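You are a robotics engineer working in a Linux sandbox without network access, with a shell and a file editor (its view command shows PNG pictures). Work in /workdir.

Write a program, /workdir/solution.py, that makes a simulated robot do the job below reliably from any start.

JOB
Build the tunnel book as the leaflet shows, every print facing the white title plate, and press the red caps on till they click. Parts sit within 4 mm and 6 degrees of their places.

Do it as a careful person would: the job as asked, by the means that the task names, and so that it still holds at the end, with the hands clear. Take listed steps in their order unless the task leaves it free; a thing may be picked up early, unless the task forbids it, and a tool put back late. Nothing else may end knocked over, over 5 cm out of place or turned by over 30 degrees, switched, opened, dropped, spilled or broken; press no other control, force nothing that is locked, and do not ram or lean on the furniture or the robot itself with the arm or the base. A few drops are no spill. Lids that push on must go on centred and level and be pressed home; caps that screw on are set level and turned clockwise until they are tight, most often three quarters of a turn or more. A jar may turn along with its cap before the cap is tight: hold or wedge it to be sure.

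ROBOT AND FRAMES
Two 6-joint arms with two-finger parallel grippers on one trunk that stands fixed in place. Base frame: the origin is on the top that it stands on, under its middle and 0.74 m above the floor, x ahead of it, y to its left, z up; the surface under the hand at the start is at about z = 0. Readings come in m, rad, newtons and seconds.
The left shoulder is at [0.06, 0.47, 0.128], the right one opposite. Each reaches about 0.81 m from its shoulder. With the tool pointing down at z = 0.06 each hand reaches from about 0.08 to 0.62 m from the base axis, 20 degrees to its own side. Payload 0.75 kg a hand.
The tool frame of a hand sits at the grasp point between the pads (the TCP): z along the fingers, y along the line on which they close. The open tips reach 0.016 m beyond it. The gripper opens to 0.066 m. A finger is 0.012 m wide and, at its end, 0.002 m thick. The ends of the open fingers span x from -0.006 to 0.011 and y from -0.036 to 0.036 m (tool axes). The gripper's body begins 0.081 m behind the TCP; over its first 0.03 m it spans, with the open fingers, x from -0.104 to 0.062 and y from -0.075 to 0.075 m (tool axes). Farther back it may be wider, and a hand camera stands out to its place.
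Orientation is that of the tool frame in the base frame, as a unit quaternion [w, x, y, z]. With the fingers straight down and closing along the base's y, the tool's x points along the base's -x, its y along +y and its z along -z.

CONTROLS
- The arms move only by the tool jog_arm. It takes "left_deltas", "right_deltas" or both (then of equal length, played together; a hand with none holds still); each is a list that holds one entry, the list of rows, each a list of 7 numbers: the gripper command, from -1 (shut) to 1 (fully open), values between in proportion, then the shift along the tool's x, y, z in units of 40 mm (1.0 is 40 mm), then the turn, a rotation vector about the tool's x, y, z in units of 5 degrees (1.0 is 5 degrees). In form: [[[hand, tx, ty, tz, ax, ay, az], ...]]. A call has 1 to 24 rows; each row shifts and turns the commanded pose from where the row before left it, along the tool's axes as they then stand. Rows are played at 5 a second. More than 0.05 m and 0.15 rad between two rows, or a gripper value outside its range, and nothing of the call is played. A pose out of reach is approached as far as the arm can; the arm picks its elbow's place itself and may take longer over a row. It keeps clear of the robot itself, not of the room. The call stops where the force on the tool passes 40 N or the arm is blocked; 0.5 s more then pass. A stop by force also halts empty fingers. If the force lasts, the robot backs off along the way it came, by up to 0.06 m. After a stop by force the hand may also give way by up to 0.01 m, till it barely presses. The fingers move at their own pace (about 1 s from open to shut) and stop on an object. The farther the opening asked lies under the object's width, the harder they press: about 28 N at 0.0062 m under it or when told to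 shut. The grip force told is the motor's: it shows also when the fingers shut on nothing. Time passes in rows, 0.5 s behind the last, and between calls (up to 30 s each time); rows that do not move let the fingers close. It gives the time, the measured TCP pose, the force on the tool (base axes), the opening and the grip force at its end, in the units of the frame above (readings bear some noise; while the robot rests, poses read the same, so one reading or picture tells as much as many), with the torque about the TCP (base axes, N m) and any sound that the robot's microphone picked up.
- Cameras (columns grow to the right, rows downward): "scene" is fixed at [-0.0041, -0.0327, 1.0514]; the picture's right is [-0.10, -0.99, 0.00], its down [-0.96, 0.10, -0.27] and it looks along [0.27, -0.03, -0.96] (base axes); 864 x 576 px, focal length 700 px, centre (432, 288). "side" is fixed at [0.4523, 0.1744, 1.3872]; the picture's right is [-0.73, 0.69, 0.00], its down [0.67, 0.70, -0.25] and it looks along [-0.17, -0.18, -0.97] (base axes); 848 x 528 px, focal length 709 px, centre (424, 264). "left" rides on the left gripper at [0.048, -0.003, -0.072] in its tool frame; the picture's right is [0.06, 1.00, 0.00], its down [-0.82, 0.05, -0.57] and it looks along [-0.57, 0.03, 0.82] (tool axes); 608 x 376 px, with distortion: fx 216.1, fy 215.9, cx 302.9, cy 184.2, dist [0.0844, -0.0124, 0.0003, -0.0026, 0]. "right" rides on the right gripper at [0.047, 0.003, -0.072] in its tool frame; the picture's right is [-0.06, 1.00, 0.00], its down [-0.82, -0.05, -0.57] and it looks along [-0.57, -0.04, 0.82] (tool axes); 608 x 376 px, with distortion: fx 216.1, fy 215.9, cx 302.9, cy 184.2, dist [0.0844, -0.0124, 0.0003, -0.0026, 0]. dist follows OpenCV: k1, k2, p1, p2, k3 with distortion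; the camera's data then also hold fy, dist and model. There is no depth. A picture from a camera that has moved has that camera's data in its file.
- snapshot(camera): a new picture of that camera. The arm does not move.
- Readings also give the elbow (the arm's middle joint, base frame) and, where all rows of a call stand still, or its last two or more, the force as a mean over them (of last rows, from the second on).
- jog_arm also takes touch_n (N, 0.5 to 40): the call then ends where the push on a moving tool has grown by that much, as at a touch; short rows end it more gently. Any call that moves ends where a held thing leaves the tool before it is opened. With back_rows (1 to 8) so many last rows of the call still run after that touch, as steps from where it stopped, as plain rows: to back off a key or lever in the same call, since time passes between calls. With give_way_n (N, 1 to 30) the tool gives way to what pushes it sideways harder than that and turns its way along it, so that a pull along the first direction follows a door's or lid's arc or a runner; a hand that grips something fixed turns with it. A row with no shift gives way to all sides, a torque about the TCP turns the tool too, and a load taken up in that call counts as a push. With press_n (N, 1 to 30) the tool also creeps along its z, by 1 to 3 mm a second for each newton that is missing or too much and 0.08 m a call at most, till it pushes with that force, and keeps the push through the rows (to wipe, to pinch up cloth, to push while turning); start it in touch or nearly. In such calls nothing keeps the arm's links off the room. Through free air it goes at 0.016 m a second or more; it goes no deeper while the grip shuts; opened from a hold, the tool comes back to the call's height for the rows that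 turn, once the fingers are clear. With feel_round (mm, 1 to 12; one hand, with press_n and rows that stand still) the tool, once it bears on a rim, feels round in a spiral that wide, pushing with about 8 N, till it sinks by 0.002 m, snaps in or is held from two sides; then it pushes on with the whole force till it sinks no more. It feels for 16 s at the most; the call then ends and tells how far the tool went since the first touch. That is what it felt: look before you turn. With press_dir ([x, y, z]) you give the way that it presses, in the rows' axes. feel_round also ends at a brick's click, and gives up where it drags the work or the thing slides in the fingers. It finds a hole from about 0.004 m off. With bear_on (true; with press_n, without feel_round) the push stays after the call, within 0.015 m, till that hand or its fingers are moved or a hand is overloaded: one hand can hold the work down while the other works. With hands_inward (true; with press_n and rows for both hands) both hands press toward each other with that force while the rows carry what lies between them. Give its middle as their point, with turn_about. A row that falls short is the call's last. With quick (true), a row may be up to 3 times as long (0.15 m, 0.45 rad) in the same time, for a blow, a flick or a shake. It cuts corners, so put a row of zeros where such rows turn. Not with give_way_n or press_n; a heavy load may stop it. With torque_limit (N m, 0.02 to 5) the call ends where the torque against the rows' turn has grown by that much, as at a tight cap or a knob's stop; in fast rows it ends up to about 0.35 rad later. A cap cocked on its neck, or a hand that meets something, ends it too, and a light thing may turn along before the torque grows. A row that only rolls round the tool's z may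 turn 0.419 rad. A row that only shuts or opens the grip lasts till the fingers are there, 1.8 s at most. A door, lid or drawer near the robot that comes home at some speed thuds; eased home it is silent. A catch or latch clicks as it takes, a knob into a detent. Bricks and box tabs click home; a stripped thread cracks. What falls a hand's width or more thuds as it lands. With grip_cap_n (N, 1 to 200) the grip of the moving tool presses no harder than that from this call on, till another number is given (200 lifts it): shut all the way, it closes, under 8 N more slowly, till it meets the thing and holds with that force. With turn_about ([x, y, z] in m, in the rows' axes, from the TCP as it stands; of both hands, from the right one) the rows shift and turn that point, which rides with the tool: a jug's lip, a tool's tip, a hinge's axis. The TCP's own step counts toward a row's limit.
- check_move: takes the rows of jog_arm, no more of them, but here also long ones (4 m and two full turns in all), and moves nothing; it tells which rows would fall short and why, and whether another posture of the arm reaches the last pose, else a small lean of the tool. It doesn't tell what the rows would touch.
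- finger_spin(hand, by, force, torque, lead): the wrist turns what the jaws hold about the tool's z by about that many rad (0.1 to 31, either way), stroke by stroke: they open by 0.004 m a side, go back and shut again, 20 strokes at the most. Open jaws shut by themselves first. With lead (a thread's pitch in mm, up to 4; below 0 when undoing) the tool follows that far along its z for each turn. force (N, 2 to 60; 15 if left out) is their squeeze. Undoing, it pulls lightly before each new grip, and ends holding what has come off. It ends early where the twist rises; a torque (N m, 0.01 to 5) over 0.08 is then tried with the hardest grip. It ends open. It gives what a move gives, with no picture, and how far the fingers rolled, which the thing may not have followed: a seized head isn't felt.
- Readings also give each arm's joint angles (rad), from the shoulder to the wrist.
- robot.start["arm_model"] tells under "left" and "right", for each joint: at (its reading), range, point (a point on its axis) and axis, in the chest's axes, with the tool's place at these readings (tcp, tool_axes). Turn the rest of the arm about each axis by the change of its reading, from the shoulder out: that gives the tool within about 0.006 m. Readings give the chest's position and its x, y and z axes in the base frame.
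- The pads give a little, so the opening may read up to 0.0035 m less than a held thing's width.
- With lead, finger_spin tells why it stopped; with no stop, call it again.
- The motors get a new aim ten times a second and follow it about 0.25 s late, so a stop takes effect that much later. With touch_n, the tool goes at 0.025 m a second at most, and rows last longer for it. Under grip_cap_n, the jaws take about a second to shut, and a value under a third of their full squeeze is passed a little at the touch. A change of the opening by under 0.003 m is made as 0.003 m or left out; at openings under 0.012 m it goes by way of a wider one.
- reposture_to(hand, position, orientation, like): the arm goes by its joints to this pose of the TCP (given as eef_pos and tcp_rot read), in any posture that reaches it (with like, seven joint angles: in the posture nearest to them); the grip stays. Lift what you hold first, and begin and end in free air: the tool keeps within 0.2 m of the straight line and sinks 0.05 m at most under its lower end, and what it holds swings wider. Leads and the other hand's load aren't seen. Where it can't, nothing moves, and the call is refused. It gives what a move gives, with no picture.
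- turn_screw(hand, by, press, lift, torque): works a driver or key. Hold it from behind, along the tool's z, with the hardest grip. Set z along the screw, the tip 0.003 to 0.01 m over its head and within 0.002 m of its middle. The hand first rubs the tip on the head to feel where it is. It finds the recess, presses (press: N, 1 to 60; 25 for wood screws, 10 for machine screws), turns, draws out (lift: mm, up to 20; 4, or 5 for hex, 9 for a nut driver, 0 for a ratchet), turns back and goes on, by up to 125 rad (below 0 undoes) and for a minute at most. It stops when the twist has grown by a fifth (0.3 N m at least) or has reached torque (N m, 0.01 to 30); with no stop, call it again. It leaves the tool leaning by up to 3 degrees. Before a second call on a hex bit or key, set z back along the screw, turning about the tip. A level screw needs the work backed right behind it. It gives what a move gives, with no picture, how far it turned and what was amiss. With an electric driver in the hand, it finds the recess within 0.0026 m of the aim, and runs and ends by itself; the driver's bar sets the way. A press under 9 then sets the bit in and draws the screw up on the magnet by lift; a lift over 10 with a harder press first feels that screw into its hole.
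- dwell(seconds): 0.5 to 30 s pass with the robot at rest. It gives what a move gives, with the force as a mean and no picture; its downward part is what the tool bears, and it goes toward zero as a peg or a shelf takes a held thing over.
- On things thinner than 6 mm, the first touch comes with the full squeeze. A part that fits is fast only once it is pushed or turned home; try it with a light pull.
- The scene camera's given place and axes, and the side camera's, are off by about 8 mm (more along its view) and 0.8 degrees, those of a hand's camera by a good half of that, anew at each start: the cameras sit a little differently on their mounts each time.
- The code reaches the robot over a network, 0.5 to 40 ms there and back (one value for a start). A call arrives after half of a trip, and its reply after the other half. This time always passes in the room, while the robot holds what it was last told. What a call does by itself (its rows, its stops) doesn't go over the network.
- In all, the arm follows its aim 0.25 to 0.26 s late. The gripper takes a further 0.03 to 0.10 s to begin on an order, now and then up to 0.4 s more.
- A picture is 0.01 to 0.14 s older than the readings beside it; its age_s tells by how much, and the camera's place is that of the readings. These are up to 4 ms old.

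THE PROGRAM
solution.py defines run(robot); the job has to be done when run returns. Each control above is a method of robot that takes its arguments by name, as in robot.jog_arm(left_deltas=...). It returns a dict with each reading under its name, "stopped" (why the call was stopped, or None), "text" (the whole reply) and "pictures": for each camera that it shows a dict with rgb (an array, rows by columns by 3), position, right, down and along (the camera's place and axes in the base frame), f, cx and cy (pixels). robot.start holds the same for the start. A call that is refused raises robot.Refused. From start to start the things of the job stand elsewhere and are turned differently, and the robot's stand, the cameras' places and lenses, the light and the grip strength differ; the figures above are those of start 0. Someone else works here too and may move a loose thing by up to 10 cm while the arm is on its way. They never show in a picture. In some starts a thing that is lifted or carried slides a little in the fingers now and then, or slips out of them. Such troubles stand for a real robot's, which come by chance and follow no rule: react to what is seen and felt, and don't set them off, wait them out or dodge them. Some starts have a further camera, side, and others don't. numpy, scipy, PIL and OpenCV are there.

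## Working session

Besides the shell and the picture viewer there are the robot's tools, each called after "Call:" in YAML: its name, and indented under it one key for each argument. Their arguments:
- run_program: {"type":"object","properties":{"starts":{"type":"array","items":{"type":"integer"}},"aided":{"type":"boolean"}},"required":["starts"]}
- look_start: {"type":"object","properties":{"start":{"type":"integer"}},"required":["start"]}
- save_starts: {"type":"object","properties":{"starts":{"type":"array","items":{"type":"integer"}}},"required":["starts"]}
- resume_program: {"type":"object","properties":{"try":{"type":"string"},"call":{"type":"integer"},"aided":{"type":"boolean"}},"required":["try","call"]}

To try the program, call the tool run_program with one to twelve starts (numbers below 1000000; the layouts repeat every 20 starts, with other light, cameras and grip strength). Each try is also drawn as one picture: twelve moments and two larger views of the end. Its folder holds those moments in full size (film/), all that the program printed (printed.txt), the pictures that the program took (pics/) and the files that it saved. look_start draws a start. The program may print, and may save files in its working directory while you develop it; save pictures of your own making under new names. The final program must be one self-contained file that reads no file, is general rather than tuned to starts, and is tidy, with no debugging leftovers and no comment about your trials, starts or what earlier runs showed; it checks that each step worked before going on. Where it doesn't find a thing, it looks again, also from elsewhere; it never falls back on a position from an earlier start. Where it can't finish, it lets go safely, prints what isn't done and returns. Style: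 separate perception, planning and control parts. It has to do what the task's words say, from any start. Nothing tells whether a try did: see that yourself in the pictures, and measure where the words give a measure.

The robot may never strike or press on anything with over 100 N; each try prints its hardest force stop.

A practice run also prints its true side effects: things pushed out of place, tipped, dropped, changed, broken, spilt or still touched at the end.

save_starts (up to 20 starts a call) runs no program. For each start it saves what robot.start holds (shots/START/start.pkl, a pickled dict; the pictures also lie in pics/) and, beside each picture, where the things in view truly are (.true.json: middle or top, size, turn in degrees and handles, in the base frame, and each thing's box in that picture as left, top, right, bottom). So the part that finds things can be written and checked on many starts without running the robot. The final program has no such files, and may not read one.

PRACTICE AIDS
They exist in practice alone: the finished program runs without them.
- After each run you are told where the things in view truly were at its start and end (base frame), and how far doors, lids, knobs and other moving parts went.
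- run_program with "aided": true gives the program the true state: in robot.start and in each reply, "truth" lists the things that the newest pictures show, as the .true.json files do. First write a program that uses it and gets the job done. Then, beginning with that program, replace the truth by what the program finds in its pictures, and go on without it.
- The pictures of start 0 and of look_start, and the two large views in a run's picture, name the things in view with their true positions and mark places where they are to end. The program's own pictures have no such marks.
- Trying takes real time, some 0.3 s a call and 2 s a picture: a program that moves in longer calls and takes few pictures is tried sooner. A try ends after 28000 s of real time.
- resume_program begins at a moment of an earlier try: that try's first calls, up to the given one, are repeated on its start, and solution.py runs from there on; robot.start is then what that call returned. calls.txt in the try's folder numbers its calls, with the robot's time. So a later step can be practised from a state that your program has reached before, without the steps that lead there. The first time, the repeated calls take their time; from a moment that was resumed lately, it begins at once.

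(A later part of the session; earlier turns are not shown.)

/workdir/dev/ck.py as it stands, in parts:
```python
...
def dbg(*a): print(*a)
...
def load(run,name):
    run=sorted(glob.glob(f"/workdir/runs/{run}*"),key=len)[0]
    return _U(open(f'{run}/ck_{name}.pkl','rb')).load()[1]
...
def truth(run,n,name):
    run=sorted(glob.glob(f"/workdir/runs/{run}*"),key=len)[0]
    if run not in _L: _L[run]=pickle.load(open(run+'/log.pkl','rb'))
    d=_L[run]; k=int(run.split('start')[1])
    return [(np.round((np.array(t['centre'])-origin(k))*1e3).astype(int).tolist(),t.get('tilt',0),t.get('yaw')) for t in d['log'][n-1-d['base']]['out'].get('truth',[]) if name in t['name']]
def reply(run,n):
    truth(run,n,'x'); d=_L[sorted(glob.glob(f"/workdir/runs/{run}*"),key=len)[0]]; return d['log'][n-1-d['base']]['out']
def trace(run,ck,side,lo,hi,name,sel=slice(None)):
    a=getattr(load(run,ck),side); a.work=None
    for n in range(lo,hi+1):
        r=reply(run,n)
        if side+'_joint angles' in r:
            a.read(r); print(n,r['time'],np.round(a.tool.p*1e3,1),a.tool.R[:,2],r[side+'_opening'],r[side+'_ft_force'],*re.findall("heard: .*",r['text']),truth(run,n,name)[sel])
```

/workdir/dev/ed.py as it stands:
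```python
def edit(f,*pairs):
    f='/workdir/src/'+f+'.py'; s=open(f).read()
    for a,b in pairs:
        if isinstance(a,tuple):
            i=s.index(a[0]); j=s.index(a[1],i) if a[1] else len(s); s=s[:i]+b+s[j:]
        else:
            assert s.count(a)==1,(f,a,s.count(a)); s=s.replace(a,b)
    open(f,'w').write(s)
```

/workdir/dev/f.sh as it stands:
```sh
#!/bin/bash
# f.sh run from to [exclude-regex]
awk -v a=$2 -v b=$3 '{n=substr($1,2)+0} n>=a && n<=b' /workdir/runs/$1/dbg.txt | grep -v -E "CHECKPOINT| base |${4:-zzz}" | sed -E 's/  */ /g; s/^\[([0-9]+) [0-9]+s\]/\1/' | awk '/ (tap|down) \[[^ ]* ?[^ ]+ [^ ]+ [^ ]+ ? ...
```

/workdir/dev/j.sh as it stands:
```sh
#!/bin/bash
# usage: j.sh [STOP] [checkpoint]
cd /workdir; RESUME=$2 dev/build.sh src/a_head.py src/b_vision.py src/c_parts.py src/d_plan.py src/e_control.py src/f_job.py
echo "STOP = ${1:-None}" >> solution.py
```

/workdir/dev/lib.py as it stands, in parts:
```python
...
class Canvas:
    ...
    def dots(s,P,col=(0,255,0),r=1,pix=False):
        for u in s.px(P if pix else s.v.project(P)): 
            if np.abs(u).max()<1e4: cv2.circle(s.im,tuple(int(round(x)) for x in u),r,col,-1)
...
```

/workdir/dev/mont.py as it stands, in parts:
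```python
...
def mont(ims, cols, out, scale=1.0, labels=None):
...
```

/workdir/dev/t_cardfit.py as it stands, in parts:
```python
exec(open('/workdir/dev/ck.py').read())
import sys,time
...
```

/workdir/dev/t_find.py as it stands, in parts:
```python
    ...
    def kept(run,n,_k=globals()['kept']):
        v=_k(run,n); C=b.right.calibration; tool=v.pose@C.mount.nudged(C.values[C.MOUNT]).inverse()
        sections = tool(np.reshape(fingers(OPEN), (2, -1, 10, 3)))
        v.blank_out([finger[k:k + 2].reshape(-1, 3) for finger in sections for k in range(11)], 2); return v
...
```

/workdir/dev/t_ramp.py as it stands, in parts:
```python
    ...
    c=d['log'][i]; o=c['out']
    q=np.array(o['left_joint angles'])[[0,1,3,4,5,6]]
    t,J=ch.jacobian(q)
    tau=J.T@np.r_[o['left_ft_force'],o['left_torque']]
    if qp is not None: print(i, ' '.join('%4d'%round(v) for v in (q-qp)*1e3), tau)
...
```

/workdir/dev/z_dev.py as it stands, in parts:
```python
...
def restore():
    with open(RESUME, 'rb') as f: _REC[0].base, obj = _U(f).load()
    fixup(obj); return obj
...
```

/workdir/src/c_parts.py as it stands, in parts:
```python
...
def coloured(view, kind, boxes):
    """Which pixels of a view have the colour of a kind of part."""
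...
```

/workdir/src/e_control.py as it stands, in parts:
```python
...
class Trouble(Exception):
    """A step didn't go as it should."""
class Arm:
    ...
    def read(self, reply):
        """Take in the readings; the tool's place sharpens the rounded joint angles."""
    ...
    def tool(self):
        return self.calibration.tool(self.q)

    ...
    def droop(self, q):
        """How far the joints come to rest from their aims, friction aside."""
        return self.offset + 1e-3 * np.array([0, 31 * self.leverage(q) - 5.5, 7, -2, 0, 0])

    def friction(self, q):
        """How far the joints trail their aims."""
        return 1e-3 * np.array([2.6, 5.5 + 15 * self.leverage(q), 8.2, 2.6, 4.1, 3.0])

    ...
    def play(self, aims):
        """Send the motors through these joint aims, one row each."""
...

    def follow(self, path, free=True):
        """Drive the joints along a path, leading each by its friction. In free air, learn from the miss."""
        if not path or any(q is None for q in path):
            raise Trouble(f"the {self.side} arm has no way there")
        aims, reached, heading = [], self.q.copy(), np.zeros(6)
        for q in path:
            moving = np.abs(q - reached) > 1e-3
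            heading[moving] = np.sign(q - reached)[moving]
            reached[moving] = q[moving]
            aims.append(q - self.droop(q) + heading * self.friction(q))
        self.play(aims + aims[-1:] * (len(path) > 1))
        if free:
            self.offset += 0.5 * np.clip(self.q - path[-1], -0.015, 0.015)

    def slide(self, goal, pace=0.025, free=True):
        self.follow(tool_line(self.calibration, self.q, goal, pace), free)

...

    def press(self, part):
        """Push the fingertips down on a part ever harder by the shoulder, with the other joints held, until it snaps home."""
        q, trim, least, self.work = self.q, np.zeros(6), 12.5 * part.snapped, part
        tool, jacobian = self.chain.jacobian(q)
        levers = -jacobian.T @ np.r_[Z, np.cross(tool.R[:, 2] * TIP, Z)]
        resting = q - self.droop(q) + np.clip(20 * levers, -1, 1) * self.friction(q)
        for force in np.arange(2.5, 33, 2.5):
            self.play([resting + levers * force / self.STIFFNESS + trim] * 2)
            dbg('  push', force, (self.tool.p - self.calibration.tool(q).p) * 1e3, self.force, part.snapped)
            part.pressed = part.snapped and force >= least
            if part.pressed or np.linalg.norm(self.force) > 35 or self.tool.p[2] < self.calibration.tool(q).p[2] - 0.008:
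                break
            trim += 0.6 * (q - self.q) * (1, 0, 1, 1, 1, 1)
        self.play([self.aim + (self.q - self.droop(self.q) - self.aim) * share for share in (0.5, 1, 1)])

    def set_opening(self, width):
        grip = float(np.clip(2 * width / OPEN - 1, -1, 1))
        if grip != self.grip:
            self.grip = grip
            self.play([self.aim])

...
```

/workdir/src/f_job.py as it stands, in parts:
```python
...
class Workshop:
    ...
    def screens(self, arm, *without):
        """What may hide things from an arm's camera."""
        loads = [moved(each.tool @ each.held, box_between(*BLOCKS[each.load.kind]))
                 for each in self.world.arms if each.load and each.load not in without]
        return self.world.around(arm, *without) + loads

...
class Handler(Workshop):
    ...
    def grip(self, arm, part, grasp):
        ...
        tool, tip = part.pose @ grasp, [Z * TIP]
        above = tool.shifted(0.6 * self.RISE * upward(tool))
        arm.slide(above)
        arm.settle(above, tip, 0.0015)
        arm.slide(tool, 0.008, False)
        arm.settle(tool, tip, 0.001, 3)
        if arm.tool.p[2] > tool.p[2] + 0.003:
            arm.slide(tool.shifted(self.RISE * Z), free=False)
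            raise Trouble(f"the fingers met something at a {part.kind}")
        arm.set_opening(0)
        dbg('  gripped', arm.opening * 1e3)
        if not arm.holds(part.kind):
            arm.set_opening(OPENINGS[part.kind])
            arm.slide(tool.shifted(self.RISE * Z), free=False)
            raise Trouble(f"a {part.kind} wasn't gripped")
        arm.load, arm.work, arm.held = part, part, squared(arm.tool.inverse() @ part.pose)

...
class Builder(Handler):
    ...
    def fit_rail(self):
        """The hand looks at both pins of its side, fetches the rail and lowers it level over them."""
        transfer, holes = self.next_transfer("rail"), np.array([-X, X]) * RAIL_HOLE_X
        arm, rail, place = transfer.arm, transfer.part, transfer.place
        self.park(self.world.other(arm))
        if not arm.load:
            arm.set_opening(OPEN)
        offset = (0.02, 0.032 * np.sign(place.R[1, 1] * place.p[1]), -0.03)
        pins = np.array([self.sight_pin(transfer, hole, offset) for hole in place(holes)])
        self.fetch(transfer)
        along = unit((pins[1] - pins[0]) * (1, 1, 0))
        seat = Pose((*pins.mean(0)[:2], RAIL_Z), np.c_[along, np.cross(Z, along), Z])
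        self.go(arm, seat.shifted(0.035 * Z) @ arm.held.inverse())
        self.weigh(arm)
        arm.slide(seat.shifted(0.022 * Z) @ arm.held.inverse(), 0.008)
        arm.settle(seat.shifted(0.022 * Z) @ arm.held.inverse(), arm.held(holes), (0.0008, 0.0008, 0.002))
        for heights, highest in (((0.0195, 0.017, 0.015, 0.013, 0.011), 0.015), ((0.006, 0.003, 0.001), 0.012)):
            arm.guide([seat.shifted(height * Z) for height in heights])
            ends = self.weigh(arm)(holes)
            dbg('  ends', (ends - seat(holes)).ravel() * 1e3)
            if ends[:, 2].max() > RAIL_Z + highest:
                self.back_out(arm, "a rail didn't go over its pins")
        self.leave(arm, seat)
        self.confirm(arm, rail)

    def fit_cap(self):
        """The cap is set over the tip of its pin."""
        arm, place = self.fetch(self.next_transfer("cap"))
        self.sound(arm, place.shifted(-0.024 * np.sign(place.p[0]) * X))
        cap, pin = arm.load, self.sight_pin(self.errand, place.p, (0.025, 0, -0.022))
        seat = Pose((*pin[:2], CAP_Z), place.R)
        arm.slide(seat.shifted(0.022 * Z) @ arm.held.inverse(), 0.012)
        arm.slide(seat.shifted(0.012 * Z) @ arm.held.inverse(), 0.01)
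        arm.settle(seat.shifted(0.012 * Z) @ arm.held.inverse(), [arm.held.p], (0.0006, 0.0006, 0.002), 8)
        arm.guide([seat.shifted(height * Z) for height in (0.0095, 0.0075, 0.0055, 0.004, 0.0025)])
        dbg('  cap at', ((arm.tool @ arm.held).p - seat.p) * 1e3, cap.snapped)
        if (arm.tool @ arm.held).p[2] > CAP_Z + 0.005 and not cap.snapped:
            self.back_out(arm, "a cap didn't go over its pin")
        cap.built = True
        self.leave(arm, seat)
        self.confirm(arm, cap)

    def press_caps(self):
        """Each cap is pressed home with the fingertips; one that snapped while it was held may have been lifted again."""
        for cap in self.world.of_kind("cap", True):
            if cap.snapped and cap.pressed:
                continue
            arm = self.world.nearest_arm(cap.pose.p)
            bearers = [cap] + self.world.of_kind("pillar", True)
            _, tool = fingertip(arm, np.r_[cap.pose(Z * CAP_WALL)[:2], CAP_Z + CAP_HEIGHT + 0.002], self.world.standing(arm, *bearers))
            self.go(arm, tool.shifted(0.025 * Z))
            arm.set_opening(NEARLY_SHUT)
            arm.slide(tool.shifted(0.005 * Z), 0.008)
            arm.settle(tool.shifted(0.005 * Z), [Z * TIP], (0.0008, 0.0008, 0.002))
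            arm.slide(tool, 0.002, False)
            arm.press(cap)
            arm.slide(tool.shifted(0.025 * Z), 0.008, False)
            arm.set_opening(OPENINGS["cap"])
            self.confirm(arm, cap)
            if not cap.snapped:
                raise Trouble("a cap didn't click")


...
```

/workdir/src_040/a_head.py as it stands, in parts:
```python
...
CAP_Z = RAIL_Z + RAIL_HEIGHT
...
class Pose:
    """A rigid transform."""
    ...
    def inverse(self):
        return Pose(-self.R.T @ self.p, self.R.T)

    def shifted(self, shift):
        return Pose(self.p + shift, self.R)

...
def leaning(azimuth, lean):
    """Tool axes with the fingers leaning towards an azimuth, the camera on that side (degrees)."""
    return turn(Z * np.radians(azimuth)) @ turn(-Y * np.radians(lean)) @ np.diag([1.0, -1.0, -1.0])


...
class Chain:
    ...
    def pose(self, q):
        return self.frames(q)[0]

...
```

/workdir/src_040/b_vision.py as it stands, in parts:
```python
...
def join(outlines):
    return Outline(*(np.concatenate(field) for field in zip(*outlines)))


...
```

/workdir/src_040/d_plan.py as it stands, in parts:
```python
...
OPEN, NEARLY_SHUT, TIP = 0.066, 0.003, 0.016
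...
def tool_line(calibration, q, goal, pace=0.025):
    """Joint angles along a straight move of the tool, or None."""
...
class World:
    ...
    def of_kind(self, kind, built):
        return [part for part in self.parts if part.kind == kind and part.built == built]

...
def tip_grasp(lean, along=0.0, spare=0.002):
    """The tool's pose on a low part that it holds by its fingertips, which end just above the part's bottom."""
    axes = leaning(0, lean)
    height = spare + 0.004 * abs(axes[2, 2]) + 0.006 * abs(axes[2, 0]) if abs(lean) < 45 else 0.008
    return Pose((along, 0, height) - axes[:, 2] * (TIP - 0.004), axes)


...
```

```bash
cd /workdir && python3 - <<'E'
exec(open('/workdir/dev/ck.py').read())
run='042_start70'
a=load(run,19).left; a.work=None
for n in range(599,612):
    r=reply(run,n)
    if 'left_joint angles' not in r: continue
    a.read(r)
    T=[(t['name'][:7],t['centre'][2],t.get('tilt',0)) for t in r.get('truth',[]) if abs(t['centre'][1]-0.038)<0.01 and t['centre'][0]>0.25]
    print(n,r['time'],np.round(a.tool(Z*TIP)*1e3,1),a.tool.R[:,2],r.get('left_opening'),r.get('left_ft_force'),*re.findall("heard: .*",r['text']),T)
print(reply(run,602)['text'][:200])
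E
grep -E "STEP 2[0-2]|push|cap at|confirm cap" runs/042_start70/dbg.txt | tail -24 | cut -c1-90
```

```text
599 888.4 [ 73.3  66.6 182.9] [ 0.  0. -1.] 0.0304 [17.0, -25.5, 10.6] [('pillar', 0.086, 0), ('top rai', 0.135, 0), ('red end', 0.15, 0)]
600 889.5 [ 73.1  66.4 182.7] [ 0.  0. -1.] 0.0029 [16.1, -25.7, 9.3] [('pillar', 0.086, 0), ('top rai', 0.135, 0), ('red end', 0.15, 0)]
601 890.8 [ 71.8  67.3 162.5] [-0.  0. -1.] 0.0029 [16.0, -24.7, 8.2] [('pillar', 0.086, 0), ('top rai', 0.135, 0), ('red end', 0.15, 0)]
602 892.1 [ 71.7  67.4 158. ] [ 0.  0. -1.] 0.0029 [15.6, -24.0, 7.1] heard: snap [('pillar', 0.086, 0), ('top rai', 0.135, 0), ('red end', 0.15, 0)]
603 893.0 [ 71.5  67.8 157.6] [ 0.  0. -1.] 0.0029 [10.0, -13.3, 18.0] [('pillar', 0.085, 0), ('top rai', 0.135, 0), ('red end', 0.149, 0)]
604 893.9 [ 71.4  68.3 157.3] [-0.  0. -1.] 0.0029 [7.1, -10.8, 20.9] [('pillar', 0.085, 0), ('top rai', 0.135, 0), ('red end', 0.149, 0)]
605 894.9 [ 71.2  68.9 157.1] [-0.    0.01 -1.  ] 0.0029 [-4.8, 7.1, 13.7] [('pillar', 0.085, 1), ('top rai', 0.135, 0), ('red end', 0.149, 1)]
606 895.8 [ 70.7  68.9 157.1] [-0.    0.01 -1.  ] 0.0029 [-10.8, 16.5, 11.7] [('pillar', 0.085, 1), ('top rai', 0.135, 1), ('red end', 0.149, 1)]
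607 896.7 [ 71.4  67.8 157.2] [ 0.  0. -1.] 0.0029 [-2.5, 3.3, 23.3] [('pillar', 0.085, 0), ('top rai', 0.135, 0), ('red end', 0.149, 0)]
608 898.0 [ 71.5  68.3 158.8] [ 0.    0.01 -1.  ] 0.0029 [2.4, -4.5, 1.8] [('pillar', 0.086, 0), ('top rai', 0.135, 0), ('red end', 0.15, 0)]
609 899.5 [ 73.1  66.8 182.8] [ 0.  0. -1.] 0.0029 [-15.5, 21.8, -10.9] [('pillar', 0.086, 0), ('top rai', 0.135, 0), ('red end', 0.15, 0)]
610 900.4 [ 73.7  66.4 182.8] [ 0. -0. -1.] 0.0297 [0.8, -2.2, 3.4] [('pillar', 0.086, 0), ('top rai', 0.135, 0), ('red end', 0.15, 0)]
time: 892.1
left_eef_pos: [0.3548, 0.0326, 0.1742]
left_tcp_rot: [0.009, 0.945, 0.327, 0.015]
left_ft_force: [15.6, -24.0, 7.1]
left_torque: [0.28, 0.1, 0.05]
left_opening: 0.0029
left_grip_force: 0.1
[606 896s]   push 10.00 [-0.9  1.4 -0.9] [-10.8  16.5  11.7] True
[607 897s]   push 12.50 [-0.3  0.4 -0.9] [-2.5  3.3 23.3] True
[611 900s]   confirm cap 46 48 [-0.   0.3  0.8  2.7 -0.6 -0.3] True
[611 900s] STEP 20 cap 2 0
[644 943s]   cap at [-0.2 -0.   2. ] False
[647 946s]   confirm cap 45 48 [ 0.2 -0.3  1.3  5.   2.6  0. ] False
[652 953s]   push 2.50 [-0.2 -0.6 -0.5] [ 3.6 -7.8 16. ] False
[653 954s]   push 5.00 [-0.2  0.2 -1.4] [ 4.2 -9.  19.5] True
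[657 957s]   confirm cap 48 48 [-0.5  0.4  0.8 -0.7  0.5  0.4] True
[657 957s] STEP 21 cap 3 0
[685 997s]   cap at [-0.1  0.6  2.8] False
[688 1000s]   confirm cap 44 48 [ 0.1  0.3  0.7 -4.3 -3.6 -0.8] False
[694 1007s]   push 2.50 [ 0.1 -0.5 -1.6] [-1.9 -2.4  7.3] False
[695 1008s]   push 5.00 [ 0.1 -0.7 -1.8] [ 1.5  1.3 12. ] False
[696 1009s]   push 7.50 [-0.5 -1.2 -2.9] [ 3.6  3.6 18.9] True
[700 1012s]   confirm cap 45 48 [ 0.1 -0.4 -0.2 -1.6 -3.9 -0.3] True
[700 1012s] STEP 22 cap 4 0
[723 1040s]   cap at [0.  0.1 2.4] False
[726 1043s]   confirm cap 45 48 [ 0.4  0.2  1.1 -4.1 -0.7 -0.3] False
[731 1049s]   push 2.50 [ 0.2  0.1 -1.4] [ 2.7  2.3 10. ] False
[732 1050s]   push 5.00 [-0.2  0.1 -1.6] [ 0.5  2.4 12.2] False
[733 1051s]   push 7.50 [-0.3 -0.1 -2.2] [ 1.   6.2 18.3] False
[734 1052s]   push 10.00 [-0.5 -0.5 -3. ] [-1.  -2.9 17.2] True
[738 1056s]   confirm cap 46 48 [-0.5 -0.1 -0.5 -1.  -3.2 -0.1] True
```

```bash
cd /workdir && cat > dev/t_snap.py <<'E'
exec(open('/workdir/dev/ck.py').read())
import sys
for d in sorted(sum([glob.glob(f'/workdir/runs/{p}*') for p in sys.argv[1:]],[])):
    run=d.split('/')[-1]
    try: D=pickle.load(open(d+'/log.pkl','rb'))
    except Exception: continue
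    if 'base' not in D: continue
    L={}
    for l in open(d+'/dbg.txt'):
        if l[0]=='[' and ('push' in l or 'cap at' in l): L[int(l[1:].split()[0])]=' '.join(l.split()[2:4])
    for i,e in enumerate(D['log']):
        n=i+1+D['base']; h=''.join(re.findall("heard: .*",e.get('out',{}).get('text','')))
        if 'snap' in h or 'pop' in h or 'click' in h:
            def zs(m):
                m=min(max(m,D['base']+1),D['base']+len(D['log'])); return sorted(round(t['centre'][2]*1e3) for t in D['log'][m-1-D['base']].get('out',{}).get('truth',[]) if 'cap' in t['name'] and t['centre'][2]>0.14)[-1:]
            seq=[zs(m) for m in range(n-1,n+17)]
            if 'push' not in L.get(n,'') or seq[1]>[148] or seq[3]>[148]: print(run,n,h[7:],L.get(n),' '.join((str(s[0]) if s else '-')+('p' if 'push' in L.get(m,'') else '') for m,s in zip(range(n-1,n+17),seq)))
E
python3 dev/t_snap.py 02 03 04
```

```text
035_start2 588 snap push 10.00 150p 150p 150 150 150 150 150 150 150 150 150 150 150 150 150 150 150 150
035_start2 660 snap push 10.00 150p 150p 150 150 150 150 150 150 150 150 150 150 150 150 150 150 150 150
035_start2 683 snap push 15.00 150p 150p 150 150 150 150 150 150 150 150 150 150 150 150 150 149p 149p 149p
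037_start11 605 snap push 22.50 153p 153p 150 153 150 150 150 150 150 150 150 150 150 150 150 150 150 150
037_start11 606 pop None 153p 150 153 150 150 150 150 150 150 150 150 150 150 150 150 150 150 171
037_start13 587 snap push 7.50 150p 150p 150 150 150 150 150 150 150 150 150 150 150 150 150 201 172 172
037_start13 618 snap push 5.00 150p 150p 150 150 150 150 150 150 150 150 150 150 150 150 150p 150p 150p 150p
037_start13 634 snap push 10.00 150p 150p 150 150 150 150 150 150 150 150 150 150 149p 149p 148p 148 148 148
037_start14 578 snap push 7.50 150p 150p 150 150 150 150 150 150 150 150 150 150 150 150 150 150 297 174
037_start14 611 snap push 10.00 150p 150p 150 150 150 150 150 150 150 150 150 150 150 150 150 150 150 150
037_start14 666 snap push 10.00 150p 150p 150 150 150 150 150 150 150 150 150 150 150 150 149p 149p 149p 148p
037_start15 576 snap push 7.50 150p 150p 150 150 150 150 150 150 150 150 150 150 150 171 171 158 152 152
037_start15 607 snap push 7.50 150p 150p 150 150 150 150 150 150 150 150 150 150 150 150 150 150p 150p 150p
037_start15 623 snap push 7.50 150p 150p 150 150 150 150 150 150 150 150 150 150 149p 149p 148p 148 148 148
037_start17 604 snap push 7.50 150p 150p 150 150 150 150 150 150 150 150 150 150 150 150 150 150 150 171
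037_start17 681 snap push 7.50 150p 150p 150 150 150 150 150 150 150 150 150 150 150 150 150 150 171 171
037_start17 716 snap push 7.50 150p 150p 150 150 150 150 150 150 150 150 150 150 150 150 150 150 150 150
037_start18 608 snap push 7.50 150p 150p 150 150 150 150 150 150 150 150 150 150 150 150 150 150 150 150
037_start7 581 snap push 12.50 150p 150p 150 150 150 150 150 150 150 150 150 150 150 150 150 174 174 160
037_start7 616 snap push 7.50 150p 150p 150 150 150 150 150 150 150 150 150 150 150 150 150 150p 150p 150p
037_start7 633 snap push 10.00 150p 149p 149 150 150 150 150 150 150 150 150 150p 150p 150p 150p 150p 149p 149p
037_start7 635 pop None 149 150 150 150 150 150 150 150 150 150p 150p 150p 150p 150p 149p 149p 150p 150p
037_start7 689 snap push 10.00 150p 150p 150 151 151 151 151 151 151 151 151 151 151 151 151 151 151 151
037_start7 691 pop None 150 151 151 151 151 151 151 151 151 151 151 151 151 151 151 151 151 151
037_start9 709 snap push 12.50 150p 150p 150 150 150 150 150 150 150 150 150 150 150 150 150 150 150 150
037_start9 748 snap push 10.00 150p 150p 151 150 150 150 150 150 150 150 150 150 150 149 149p 149p 149p 149p
038_start7 728 snap None 149 150 150 150 150 150 150 150 150 150 150 150 150 150 150 150 150 150
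040_start49 637 snap None 148p 148 148 148 148 148 148 148p 148p 148p 148 148 148 148 148 148 148 148p
042_start70 602 snap None 150 150 149p 149p 149p 149p 149p 150 150 150 150 150 150 150 150 150 150 150
042_start70 653 snap push 5.00 150p 150p 150 150 150 150 150 150 150 150 150 150 150 150 150 150 150 150
042_start70 696 snap push 7.50 150p 150p 150 150 150 150 150 150 150 150 150 150 150 171 171 160 153 151
042_start70 734 snap push 10.00 150p 150p 150 150 150 150 150 150 150 150 150 150 150 150 150 150 150 150
```

```bash
cd /workdir && dev/j.sh 20 runs/042_start70/ck_20.pkl && cat >> solution.py <<'E'
def _inner(robot):
    B=restore(); arm=B.left; cap=B.world.of_kind('cap',True)[0]
    def tr(label):
        r=robot.log[-1]['out']; dbg(label,arm.tool(Z*TIP)*1e3,arm.force,*re.findall("heard: .*",r['text']),[(t['name'][:7],t['centre'][2]) for t in r.get('truth',[]) if abs(t['centre'][1]-0.038)<0.01 and t['centre'][0]>0.25])
    cap.snapped=cap.pressed=False
    try: B.press_caps()
    except Trouble as t: dbg('TROUBLE',t)
    tr('pressed')
    grasp=Pose(R=arm.tool.R@leaning(0,0).T)@tip_grasp(0,spare=0.003)
    cap.pose=Pose(cap.pose.p)
    tool=cap.pose@grasp
    arm.slide(tool,0.008,False); arm.set_opening(0); tr('gripped')
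    for k in range(1,6):
        arm.slide(tool.shifted(0.0015*k*Z),0.002,False); tr('pull')
    arm.slide(tool,0.002,False); arm.set_opening(0.03); tr('let go')
E
```

```text
(no output)
```

Call:
resume_program:
  try: "042_start70"
  call: 611
  aided: true

```text
start 70: the program ran to its end; ended at 929 s after 27 calls; force stops 0; side effects: none; picture: runs/043_start70/film.png
truly, at the start (base frame, m): black scene card middle [0.275, 0.2, 0.071], turned -90.0 degrees; green scene card middle [0.395, 0.2, 0.071], turned -90.0 degrees; teal scene card middle [0.195, 0.2, 0.071], turned -90.0 degrees; blue scene card middle [0.315, 0.2, 0.071], turned -90.0 degrees; purple scene card middle [0.235, 0.2, 0.071], turned -90.0 degrees; orange scene card middle [0.355, 0.2, 0.071], turned -90.0 degrees; pillar middle [0.205, -0.18, 0.08], turned 90.0 degrees; pillar middle [0.265, -0.18, 0.08], turned 90.0 degrees; pillar middle [0.325, -0.18, 0.08], turned 90.0 degrees; pillar middle [0.385, -0.18, 0.08], turned 90.0 degrees; top rail middle [0.356, -0.301, 0.023], turned 105.0 degrees; top rail middle [0.285, -0.368, 0.023], turned -90.0 degrees; red end cap middle [0.177, -0.289, 0.027], turned 149.0 degrees; red end cap middle [0.117, -0.235, 0.009], turned -83.0 degrees; red end cap middle [0.431, -0.064, 0.027], turned -45.0 degrees; red end cap middle [0.442, -0.014, 0.027], turned -79.0 degrees
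truly, at the end (base frame, m): black scene card middle [0.23, -0.029, 0.077], turned -90.0 degrees; green scene card middle [0.252, -0.029, 0.077], turned -90.0 degrees; teal scene card middle [0.276, -0.029, 0.077], turned -90.0 degrees; blue scene card middle [0.298, -0.03, 0.077], turned -90.0 degrees; purple scene card middle [0.32, -0.029, 0.077], turned -90.0 degrees; orange scene card middle [0.342, -0.03, 0.077], turned -90.0 degrees; pillar middle [0.212, -0.097, 0.086], turned 90.0 degrees; pillar middle [0.357, 0.038, 0.086], turned 133.0 degrees; pillar middle [0.213, 0.039, 0.086], turned -139.0 degrees; pillar middle [0.356, -0.098, 0.086], turned -180.0 degrees; top rail middle [0.285, 0.039, 0.135], turned -90.0 degrees; top rail middle [0.285, -0.097, 0.135], turned -90.0 degrees; red end cap middle [0.177, -0.289, 0.027], turned 149.0 degrees; red end cap middle [0.357, 0.038, 0.15], turned 77.0 degrees; red end cap middle [0.099, -0.13, 0.009], turned -1.0 degrees; red end cap middle [0.063, -0.13, 0.009], turned 177.0 degrees
```

```bash
cd /workdir && cat $(ls -d runs/* | tail -1)/dbg.txt | cut -c1-170
```

```text
[611 0s]   go left [ 72.2  67.3 199. ] 3
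[615 905s]     settled 1 [-0.2  0.3 -0.9]
[617 908s]   push 2.50 [-0.3  0.3 -0.5] [ 4.6 -5.9 15. ] False
[618 908s]   push 5.00 [-0.3  0.2 -0.7] [ 7.1 -9.7 19.3] False
[619 909s]   push 7.50 [-0.4  0.3 -0.9] [ 4.6 -7.8 22. ] False
[620 910s]   push 10.00 [-0.7  0.8 -0.8] [-3.5  3.7 19.9] False
[621 911s]   push 12.50 [-1.1  1.9 -0.7] [-11.9  18.   15.4] False
[622 912s]   push 15.00 [-0.8  1.5 -0.7] [-1.4  3.3 26.3] False
[623 913s]   push 17.50 [-0.4  1.1 -0.9] [-3.1  6.3 27.8] False
[624 914s]   push 20.00 [-0.5  1.  -1. ] [-11.4  19.4  24.9] False
[625 915s]   push 22.50 [-0.5  0.2 -1.1] [-16.2  25.9  23.4] False
[629 918s]   confirm cap 45 48 [0.1 0.  0.5 2.5 0.2 1. ] False
[629 918s] TROUBLE a cap didn't click
[629 918s] pressed [ 73.2  68.  183.7] [-10.4  14.6  -5.9] [('pillar', 0.086), ('top rai', 0.135), ('red end', 0.15)]
[631 921s] gripped [ 71.8  67.8 144.2] [ 16.4 -23.5   5. ] [('pillar', 0.086), ('top rai', 0.135), ('red end', 0.15)]
[632 922s] pull [ 71.9  68.1 145.1] [-13.2  20.   -1.1] [('pillar', 0.087), ('top rai', 0.136), ('red end', 0.151)]
[633 923s] pull [ 71.7  67.9 145.2] [-10.9  16.4  -1.2] [('pillar', 0.087), ('top rai', 0.136), ('red end', 0.151)]
[634 924s] pull [ 71.6  68.1 148.2] [-13.   19.8  -8.4] [('pillar', 0.09), ('top rai', 0.137), ('red end', 0.154)]
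[635 925s] pull [ 71.5  68.1 149.3] [-12.5  19.6  -8.8] [('pillar', 0.091), ('top rai', 0.138), ('red end', 0.155)]
[636 926s] pull [ 71.5  68.2 151.3] [-13.   20.4  -8.4] [('pillar', 0.093), ('top rai', 0.139), ('red end', 0.157)]
[638 929s] let go [ 71.6  68.4 140.4] [  8.6 -13.4   5.6] [('pillar', 0.086), ('top rai', 0.135), ('red end', 0.15)]
```

```bash
cd /workdir && dev/f.sh 042_start62 492 525 "settled| go |allot"; dev/f.sh 042_start70 476 545 " go |allot"; python3 - <<'E'
exec(open('/workdir/dev/ck.py').read())
for run,ns in (('042_start62',(508,509,510)),('042_start70',(494,495,496,505,506))):
    for n in ns: print(run,n,[t for t in truth(run,n,'rail') if t[0][2]>100],[t[:2] for t in truth(run,n,'pillar') if t[0][1]>0])
E
```

```text
493 before rail 76 76 [-0.2 0.2 -0.4 0.4 -2.1 2.3]
497 gripped 30.90
502 in hand 62 65 [ -0.8 -0.1 -2.3 -4.7 -19.6 4.9] at [ 0.2 66.1 159.4]
511 in hand 53 61 [ 0.9 0.1 -0.4 15.8 -83.6 2.9] at [ 0.7 67.1 141. ]
511 ends [ 1.8 -1. 4.8 1.2 -1.2 17.3]
512 STEP 17 rail 1 1
514 in hand 59 62 [-0.1 -0.1 0.2 -5.3 -3.7 -1.5] at [-90.3 35.7 171.8]
514 pin 37 37 [-0.1 -0.1 -0. ] [-72.8 68.8 147. ]
516 in hand 58 63 [-0.4 -0. 0.3 -1.5 -8.9 0.1] at [ 49. 45.5 184.2]
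516 pin 27 66 [ 8.4 6.7 -0. ] [ 79.6 74.2 146.9]
518 in hand 56 63 [ 0. -0. 0.1 -0.6 -0.6 -0.7] at [ 41.8 32.5 180.1]
518 pin 72 110 [ 0. -0.4 -0.1] [ 71.2 67.1 146.8]
520 in hand 59 62 [ 0.2 0.1 -0.6 -2. 11.7 3.1] at [ -1.4 66.5 161.9]
478 pin 94 110 [-0.9 -1. 0.1] [ 71.9 68.5 147.1]
480 pin 90 110 [0.5 1. 0. ] [-71.7 69.7 147. ]
485 before rail 71 71 [-0.1 2.2 1.2 5.1 -1. 0.1]
486 settled 0 [-0.5 0.2 1.2]
487 settled 0 [ 0.2 0.7 -0.6]
488 gripped 30.80
493 in hand 62 64 [ 0.9 0.2 -0.2 -9.1 -5.8 1.7] at [ 1.7 69.2 164.2]
495 settled 1 [-0.1 0.3 -0.7 -0.1 0. -0.4]
497 in hand 63 64 [ 0.7 0.1 0. 1.4 -109.9 -2.1] at [ 2.3 69.5 139.8]
497 ends [ 1.7 0. 17.9 2.6 0.8 1.6]
498 STEP 17 rail 1 1
500 in hand 59 64 [-0.2 0.1 0. 7.6 -3.1 0.2] at [ 88.9 42.1 183.1]
500 pin 38 45 [-0. 0.1 -0. ] [ 71.9 68.6 147.1]
502 in hand 61 63 [ 0. -0. 0.3 -0.4 4.4 0.5] at [-52. 37.1 177.9]
502 pin 22 27 [ 2.8 1.1 -0.1] [-68.8 70.8 146.9]
504 in hand 60 63 [ 0. -0.2 0.3 -4.1 3.7 3.4] at [ 2.4 69.9 165. ]
505 settled 0 [-0.7 0.2 -1.6 -0.7 0.2 -1.9]
507 in hand 64 65 [ 0.5 0.2 0.3 -3.1 -74.4 -3.1] at [ 2. 69.9 142.6]
507 ends [ 0.3 0.1 17.8 0.7 0.2 7.3]
508 STEP 17 rail 1 2
510 in hand 61 65 [-0.1 -0. -0.1 -1.7 -3.2 0.1] at [ 87.7 42.6 184.9]
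510 pin 34 43 [-0.1 -0. -0. ] [ 71.8 68.6 147.1]
512 in hand 60 65 [-0.5 0. -3.7 8.7 30.9 0.9] at [-49. 39.5 172.8]
512 pin 12 31 [ 4.1 2.9 -0.3] [-64.8 73.7 146.6]
514 in hand 60 65 [-0.2 -0.2 0.7 -5.5 8.3 2.9] at [-44.4 29.7 178.2]
514 pin 53 63 [-3.3 -1.3 0.1] [-72.1 69.5 147. ]
516 in hand 63 65 [ 0.1 0.2 -0.8 -4.4 -9.1 -3.8] at [ 0.1 69.5 164.8]
517 settled 0 [-0.1 0.5 0. -0.1 0.5 -0.5]
519 in hand 59 65 [ 0.1 -0. 0.1 -0.4 2.2 0.3] at [ 0.2 69.9 139.6]
519 ends [0.4 0.9 9.6 0.4 0.7 9.7]
521 in hand 54 59 [-0.3 -0. 0. -2.9 -2.9 -0.2] at [ -0.5 68.6 131.4]
521 ends [-0.4 -0.8 1.6 -0.3 -0.1 1.2]
524 confirm rail 72 77 [ 1. 0.1 0.4 1. -6.2 4.5] False
524 STEP 18 rail 2 0
528 pin 94 110 [-1.1 -0.9 0. ] [ 71.9 -68.1 147.1]
530 pin 93 110 [-0.1 -0.5 0. ] [-72.3 -67.5 147.1]
533 before rail 75 75 [ 0.2 0.2 -0.3 -0.3 -4.7 -1.4]
534 settled 0 [1.4 0.3 0.7]
535 settled 0 [ 1. 0.6 -0.6]
536 gripped 30.80
540 TROUBLE the right arm stopped: stopped in row 6 (right hand): the held thing left the tool; the commanded pose is now the measured one
540 STEP 18 rail 2 1
540 LOST rail 0.00
543 locate right 86 100 [-1. -0.5 -0.6 -0.3 -3.7 -1.1]
545 locate right 127 130 [-0.4 -0.3 0.1 0.4 -0.3 0.7]
042_start62 508 [([-1, 68, 159], 0, 89.0)] [([72, 69, 86], 0), ([-73, 69, 86], 0)]
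042_start62 509 [([0, 66, 160], 1, 89.0)] [([72, 69, 86], 0), ([-73, 69, 86], 0)]
042_start62 510 [([0, 67, 145], 5, 89.0)] [([72, 69, 85], 0), ([-72, 69, 86], 0)]
042_start70 494 [([1, 68, 156], 1, -90.0)] [([72, 68, 86], 0), ([-72, 69, 86], 0)]
042_start70 495 [([1, 69, 155], 0, -90.0)] [([72, 68, 86], 0), ([-72, 69, 86], 0)]
042_start70 496 [([2, 69, 144], 6, -91.0)] [([72, 68, 85], 0), ([-71, 69, 86], 1)]
042_start70 505 [([1, 70, 154], 0, -91.0)] [([72, 68, 86], 0), ([-71, 69, 86], 2)]
042_start70 506 [([2, 70, 146], 4, -91.0)] [([72, 68, 85], 0), ([-71, 69, 86], 1)]
```

```bash
cd /workdir && cat dev/t_slide2.py; python3 dev/t_slide2.py 037 038 039 040 042 | cut -c1-200 | tail -45
```

```text
import glob,re,sys,numpy as np
# z corrections seen in the hand while in free air (before any contact), per start
for d in sorted(sum([glob.glob(f'/workdir/runs/{p}*') for p in sys.argv[1:]],[])):
    out=[]; kind=None; free=False; n=0
    for l in open(d+'/dbg.txt'):
        if 'gripped' in l and 'TROUBLE' not in l:
            w=float(l.split()[-1]); kind='card' if w<5 else 'pil' if w<14.5 else 'cap' if w<22 else 'rail'; free=True; n+=1
        if re.search(r'tap \[|down \[|ends|TROUBLE',l): free=False
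        if 'in hand' in l and free:
            a=np.array(re.findall(r'\[([-\d. e]+)\]',l[l.index('in hand'):])[0].split(),float)
            if a[2]<-2.0: out.append(f'{kind}#{n}:{a[2]:.1f}')
        if 'LOST' in l: out.append(f'LOST {kind}#{n}')
    if out: print(d[-11:],n,*out)
037_start10 14 LOST rail#14
037_start12 15 card#6:-2.2
037_start15 21 LOST rail#13
/038_start0 11 card#8:-4.1
038_start11 23 rail#16:-2.6
038_start12 12 card#8:-2.1
038_start19 11 card#4:-2.5
/038_start2 23 rail#18:-4.1
039_start24 22 card#6:-3.3 rail#15:-4.2
039_start32 20 card#8:-4.6
039_start36 17 rail#1:-2.7 card#6:-2.3
040_start42 21 card#8:-2.3
040_start43 19 pil#10:-3.9
040_start44 23 rail#1:-4.6
040_start45 17 LOST rail#17
040_start47 26 rail#1:-4.4
040_start49 20 rail#15:-3.1
040_start51 23 card#9:-2.5
040_start53 19 card#7:-5.3
040_start54 22 pil#14:-3.5
040_start56 22 card#8:-4.3
042_start44 21 pil#12:-3.1 rail#16:-2.9
042_start45 24 LOST rail#17 rail#18:-4.3
042_start56 22 LOST rail#1 rail#2:-4.5
042_start62 23 card#5:-3.9 rail#16:-2.3
042_start70 23 card#10:-5.7 pil#15:-3.3 LOST rail#18
```

```bash
cd /workdir && python3 - <<'E'
exec(open('/workdir/dev/ed.py').read())
edit('f_job',("""            raise Trouble(f"the fingers met something at a {part.kind}")
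""","""            raise Trouble(f"the fingers met something at a {part.kind}")
        if part.kind == "rail":
            arm.slide(tool.shifted(-0.0035 * part.pose.R[:, 2]), 0.002, False)
"""),
("""        \"\"\"Look for a part at its place, and shut the fingers on it.\"\"\"""","""        \"\"\"Look for a part at its place, and shut the fingers on it; at the low rail, their tips go down to the ground.\"\"\""""),
("((0.006, 0.003, 0.001), 0.012)","((0.007, 0.004, 0.002), 0.012)"),
("(0.0095, 0.0075, 0.0055, 0.004, 0.0025)","(0.0095, 0.0075, 0.006, 0.0045, 0.003)"),
("> CAP_Z + 0.005 and","> CAP_Z + 0.0054 and"),
("""            arm.slide(tool, 0.002, False)
            arm.press(cap)
""","""            arm.press(cap, tool)
"""))
edit('e_control',(("    def press(self","            dbg('  push'"),'''    def press(self, part, touching):
        """Push the fingertips down on a part ever harder by the shoulder, with the other joints held, until it snaps home.

        They don't halt at the first touch, so that they follow a part that gives at once.
        """
        path = tool_line(self.calibration, self.q, touching, 0.002)
        lead, q, trim, least, self.work = self.aims_along(path), path[-1], np.zeros(6), 12.5 * part.snapped, part
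        tool, jacobian = self.chain.jacobian(q)
        levers = -jacobian.T @ np.r_[Z, np.cross(tool.R[:, 2] * TIP, Z)]
        resting = q - self.droop(q) + np.clip(20 * levers, -1, 1) * self.friction(q)
        for force in np.arange(5, 33, 2.5):
            self.play(lead + [resting + levers * push / self.STIFFNESS + trim for push in (force - 1.5, force)])
            lead = []
'''),
("""    def follow(self, path, free=True):
        \"\"\"Drive the joints along a path, leading each by its friction. In free air, learn from the miss.\"\"\"
""","""    def aims_along(self, path):
        \"\"\"The motors' aims that take the joints along a path, each led by its friction.\"\"\"
"""),
("""        self.play(aims + aims[-1:] * (len(path) > 1))
""","""        return aims

    def follow(self, path, free=True):
        \"\"\"Drive the joints along a path. In free air, learn from the miss.\"\"\"
        aims = self.aims_along(path)
        self.play(aims + aims[-1:] * (len(path) > 1))
"""))
E
dev/j.sh 20 runs/042_start70/ck_18.pkl
```

```text
(no output)
```

Call:
resume_program:
  try: "042_start70"
  call: 524
  aided: true

```text
start 70: the program ran to its end; ended at 902 s after 90 calls; force stops 0; side effects: none; picture: runs/044_start70/film.png
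truly, at the start (base frame, m): black scene card middle [0.275, 0.2, 0.071], turned -90.0 degrees; green scene card middle [0.395, 0.2, 0.071], turned -90.0 degrees; teal scene card middle [0.195, 0.2, 0.071], turned -90.0 degrees; blue scene card middle [0.315, 0.2, 0.071], turned -90.0 degrees; purple scene card middle [0.235, 0.2, 0.071], turned -90.0 degrees; orange scene card middle [0.355, 0.2, 0.071], turned -90.0 degrees; pillar middle [0.205, -0.18, 0.08], turned 90.0 degrees; pillar middle [0.265, -0.18, 0.08], turned 90.0 degrees; pillar middle [0.325, -0.18, 0.08], turned 90.0 degrees; pillar middle [0.385, -0.18, 0.08], turned 90.0 degrees; top rail middle [0.356, -0.301, 0.023], turned 105.0 degrees; top rail middle [0.285, -0.368, 0.023], turned -90.0 degrees; red end cap middle [0.177, -0.289, 0.027], turned 149.0 degrees; red end cap middle [0.117, -0.235, 0.009], turned -83.0 degrees; red end cap middle [0.431, -0.064, 0.027], turned -45.0 degrees; red end cap middle [0.442, -0.014, 0.027], turned -79.0 degrees
truly, at the end (base frame, m): black scene card middle [0.23, -0.029, 0.077], turned -90.0 degrees; green scene card middle [0.252, -0.029, 0.077], turned -90.0 degrees; teal scene card middle [0.276, -0.029, 0.077], turned -90.0 degrees; blue scene card middle [0.298, -0.03, 0.077], turned -90.0 degrees; purple scene card middle [0.32, -0.029, 0.077], turned -90.0 degrees; orange scene card middle [0.342, -0.03, 0.077], turned -90.0 degrees; pillar middle [0.213, -0.097, 0.086], turned 90.0 degrees; pillar middle [0.357, 0.038, 0.086], turned 133.0 degrees; pillar middle [0.213, 0.039, 0.086], turned -139.0 degrees; pillar middle [0.356, -0.098, 0.086], turned -180.0 degrees; top rail middle [0.285, 0.039, 0.135], turned -90.0 degrees;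 top rail middle [0.285, -0.098, 0.135], turned -90.0 degrees; red end cap middle [0.177, -0.289, 0.027], turned 149.0 degrees; red end cap middle [0.357, 0.038, 0.148], turned 77.0 degrees; red end cap middle [0.099, -0.13, 0.009], turned -1.0 degrees; red end cap middle [0.063, -0.13, 0.009], turned 177.0 degrees
```

```bash
cd /workdir && dev/f.sh $(ls runs | tail -1) 0 999 "settled| go |allot|locate"; grep -m1 "CHECKPOINT 6 " runs/042_start56/dbg.txt; grep -m1 "CHECKPOINT 17 " runs/042_start45/dbg.txt; dev/j.sh 7 runs/042_start56/ck_6.pkl
```

```text
524 STEP 18 rail 2 0
528 pin 78 110 [-1.7 -1. 0. ] [ 71.3 -68.2 147.1]
530 pin 92 110 [-0.1 -0.6 0. ] [-72.3 -67.6 147.1]
533 before rail 74 75 [-0.2 0. -0.5 -0.3 -7.6 -0. ]
538 gripped 30.80
542 TROUBLE the right arm stopped: stopped in row 6 (right hand): the held thing left the tool; the commanded pose is now the measured one
542 STEP 18 rail 2 1
542 LOST rail 0.00
549 inspect rail [ 0.1 -341.4 20.1] -> [ 1.2 -340. 18.7] [-0. -0. 1.] 95 106
552 pin 85 110 [1.1 0.8 0. ] [ 72.3 -67.4 147.1]
554 pin 94 110 [ 0.2 -0.3 -0. ] [-72.1 -67.9 147. ]
557 before rail 75 75 [-0.3 -0.1 -0.7 -0.8 -2.9 0.3]
561 gripped 30.80
565 in hand 61 63 [ 1.3 0.3 0. -1.7 3.7 0.7] at [ 1.5 -67.9 165. ]
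569 in hand 59 63 [-0.2 0. 0.1 1.3 -1.1 -0.4] at [ 0.2 -68.1 140.2]
569 ends [ 0.1 -0.6 10.2 0.1 -0.4 10.1]
571 in hand 52 58 [-0.2 -0. -0.2 2.8 -4.7 0.4] at [ -0.3 -68.8 131.1]
571 ends [-0.4 -1.1 1.4 -0.4 -1.1 0.8]
574 confirm rail 73 78 [ 0.2 0. 0.3 2.6 -2.2 -9.9] False
574 STEP 19 cap 1 0
579 before cap 48 48 [-0.9 -0.7 0.2 0.1 -0.1 0.5]
584 gripped 16.50
589 in hand 30 30 [ 0.1 -0.4 0. -11.7 14.1 0.1] at [ 50.6 66.3 163.4]
[ 48.7 67. 141.6] [ 48.7 67.6 140.3] [ 48.7 67.6 140.3] [ 48.9 67.4 140.2] 
596 in hand 32 32 [ 0.2 0. -1.2 27.6 -29.3 0.5] at [ 49.1 67.4 139. ]
599 in hand 32 32 [-0. -0. 0. -4.1 4. -0.6] at [ 52.8 51.5 169.2]
599 pin 46 56 [ 0.8 -0.6 0. ] [ 72.6 68. 147.1]
602 cap at [ 0. -0. 2.9] False
605 confirm cap 48 48 [-0.3 -0.1 0.8 -0.7 -1. 0.5] False
609 push 5.00 [ 0.3 1.3 -1. ] [ 7.4 -10.4 20. ] False
610 push 7.50 [-0.1 1.6 -1.9] [-8.1 13.1 10.7] True
614 confirm cap 47 48 [-0.1 -0. 0.3 0.6 -0.1 0.3] True
[70 133s] CHECKPOINT 6 70
[497 729s] CHECKPOINT 17 497
```

```bash
cd /workdir && ls runs | tail -3 && diff -rq src src_040; cp -r src src_044; dev/f.sh 042_start45 497 610 "settled| go |locate| pin " | head -40; python3 - <<'E'
exec(open('/workdir/dev/ck.py').read())
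for n in (515,516,517,518,519,530): print(n,truth('042_start45',n,'rail'))
E
```

```text
042_start70
043_start70
044_start70
Files src/c_parts.py and src_040/c_parts.py differ
Files src/e_control.py and src_040/e_control.py differ
Files src/f_job.py and src_040/f_job.py differ
497 confirm pillar 91 102 [ 0. -0.7 1.6 8.9 -10.4 0. ] False
497 STEP 17 rail 1 0
497 allot rail [ 85. -100. 85. 85.]
508 before rail 73 74 [ 0.3 0.7 -0.7 3. -0.7 3.9]
514 gripped 30.80
518 TROUBLE the left arm stopped: stopped in row 1 (left hand): the held thing left the tool; the commanded pose is now the measured one
518 STEP 17 rail 1 1
518 LOST rail 0.00
527 inspect rail [-171.9 -37.7 29.4] -> [-177.2 -37.7 31.3] [0.2 0.5 0.8] 39 106
529 inspect rail [-170.7 -21. 10.9] -> [-176.5 -14.1 1.9] [ 1. -0. -0.] 78 106
529 allot rail [-100. -100. -100. 85.]
529 pull left rail [-172. -14.2 33.7] [ -0. -30. 0.]
538 inspect rail [-176.5 -35.1 1.9] -> [-175.8 -29.3 11.7] [ 1. -0. 0.] 75 106
538 allot rail [-100. -100. -100. 85.]
538 pull right rail [-171.3 -29.5 43.5] [ -0. -30. 0.]
548 inspect rail [-175.8 -50.3 11.7] -> [-176.3 -42.4 11.2] [ 1. -0. 0.] 82 106
548 allot rail [-100. -100. -100. 85.]
548 pull right rail [-171.8 -42.5 43.3] [ 15. -26. 0.]
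557 inspect rail [-165.8 -60.6 11.2] -> [-158.1 -63. 28.5] [-1. 0. 0.] 76 106
557 allot rail [-100. -100. -100. 85.]
557 pull right rail [-162.6 -62.9 61.1] [ 15. -26. 0.]
568 inspect rail [-147.6 -81.2 28.5] -> [-145.7 -70.5 0.8] [ 0. -0. 1.] 61 106
568 inspect rail [-177.8 -24. 13. ] -> [-185. -12.9 2.3] [ 0.6 -0.1 0.8] 68 91
568 TROUBLE no rail can be brought to its seat
568 STEP 17 rail 1 2
568 allot rail [-100. -100. -100. 85.]
568 pull left rail [-182.2 -13.3 27.6] [ -0. -30. 0.]
580 inspect rail [-185. -33.9 2.3] -> [-182.6 -29.9 -1.6] [ 0.1 -0. 1. ] 68 106
580 inspect rail [-182.4 10.1 3.7] -> [-181.1 9.3 -1. ] [-0. -0. 1.] 103 106
580 allot rail [ 85. -100. 85. 85.]
588 before rail 74 74 [ 0.6 0.2 1.1 1.2 -0.4 0.1]
591 gripped 30.80
596 in hand 62 64 [ 0.3 0.1 -4.3 -1.4 20.1 -6.5] at [ 2.6 70.4 159.7]
599 in hand 59 64 [ -0.6 0.1 -0.4 1. -10.4 -1.6] at [ -0.4 69.2 139.4]
599 ends [-1.1 -0.1 10.1 -1.1 1.1 8.8]
601 in hand 49 58 [ 0.9 0.3 -0.2 47.1 -8.3 -0.6] at [ 1.2 68.3 130.4]
601 ends [ 0.5 -0.4 0.8 0.5 -0.4 -0. ]
604 confirm rail 63 71 [-0.5 -1. 0.7 1. -5. 2.4] False
604 STEP 18 rail 2 0
604 allot rail [85.]
515 [([0, -272, 23], 0, -90.0), ([-185, 10, 30], 0, -1.0)]
516 [([0, -272, 23], 0, -90.0), ([-185, 9, 7], 6, -1.0)]
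517 [([0, -272, 23], 0, -90.0), ([-181, 9, 5], 0, -2.0)]
518 [([0, -272, 23], 0, -90.0), ([-181, 9, 5], 0, -2.0)]
519 [([0, -272, 23], 0, -90.0), ([-181, 9, 5], 0, -2.0)]
530 [([0, -272, 23], 0, -90.0), ([-181, 9, 5], 0, -2.0)]
```

```bash
cd /workdir && python3 - <<'E'
exec(open('/workdir/dev/ck.py').read())
run='042_start45'; B=load(run,'t518'); ims=[]
ns=[523,525,527,529,538,548]
for n in ns:
    v=kept(run,n); m=coloured(v,'rail',B.screens(B.right)); c=Canvas(v,1.0,None,0.8)
    e=cv2.morphologyEx(m,cv2.MORPH_GRADIENT,np.ones((2,2),np.uint8))>0; c.im[e]=(255,0,255)
    if 'part' in v.more:
        P=v.more['part']; c.dots(P(OUTLINES[v.more['kind']](P.inverse()(v.pose.p)).points),r=1)
    ims.append(c.im)
mont(ims,3,'/workdir/v/a.png',1.0,ns)
E
```

```text
Traceback (most recent call last):
  File "<stdin>", line 5, in <module>
  File "<string>", line 36, in kept
KeyError: 525
```

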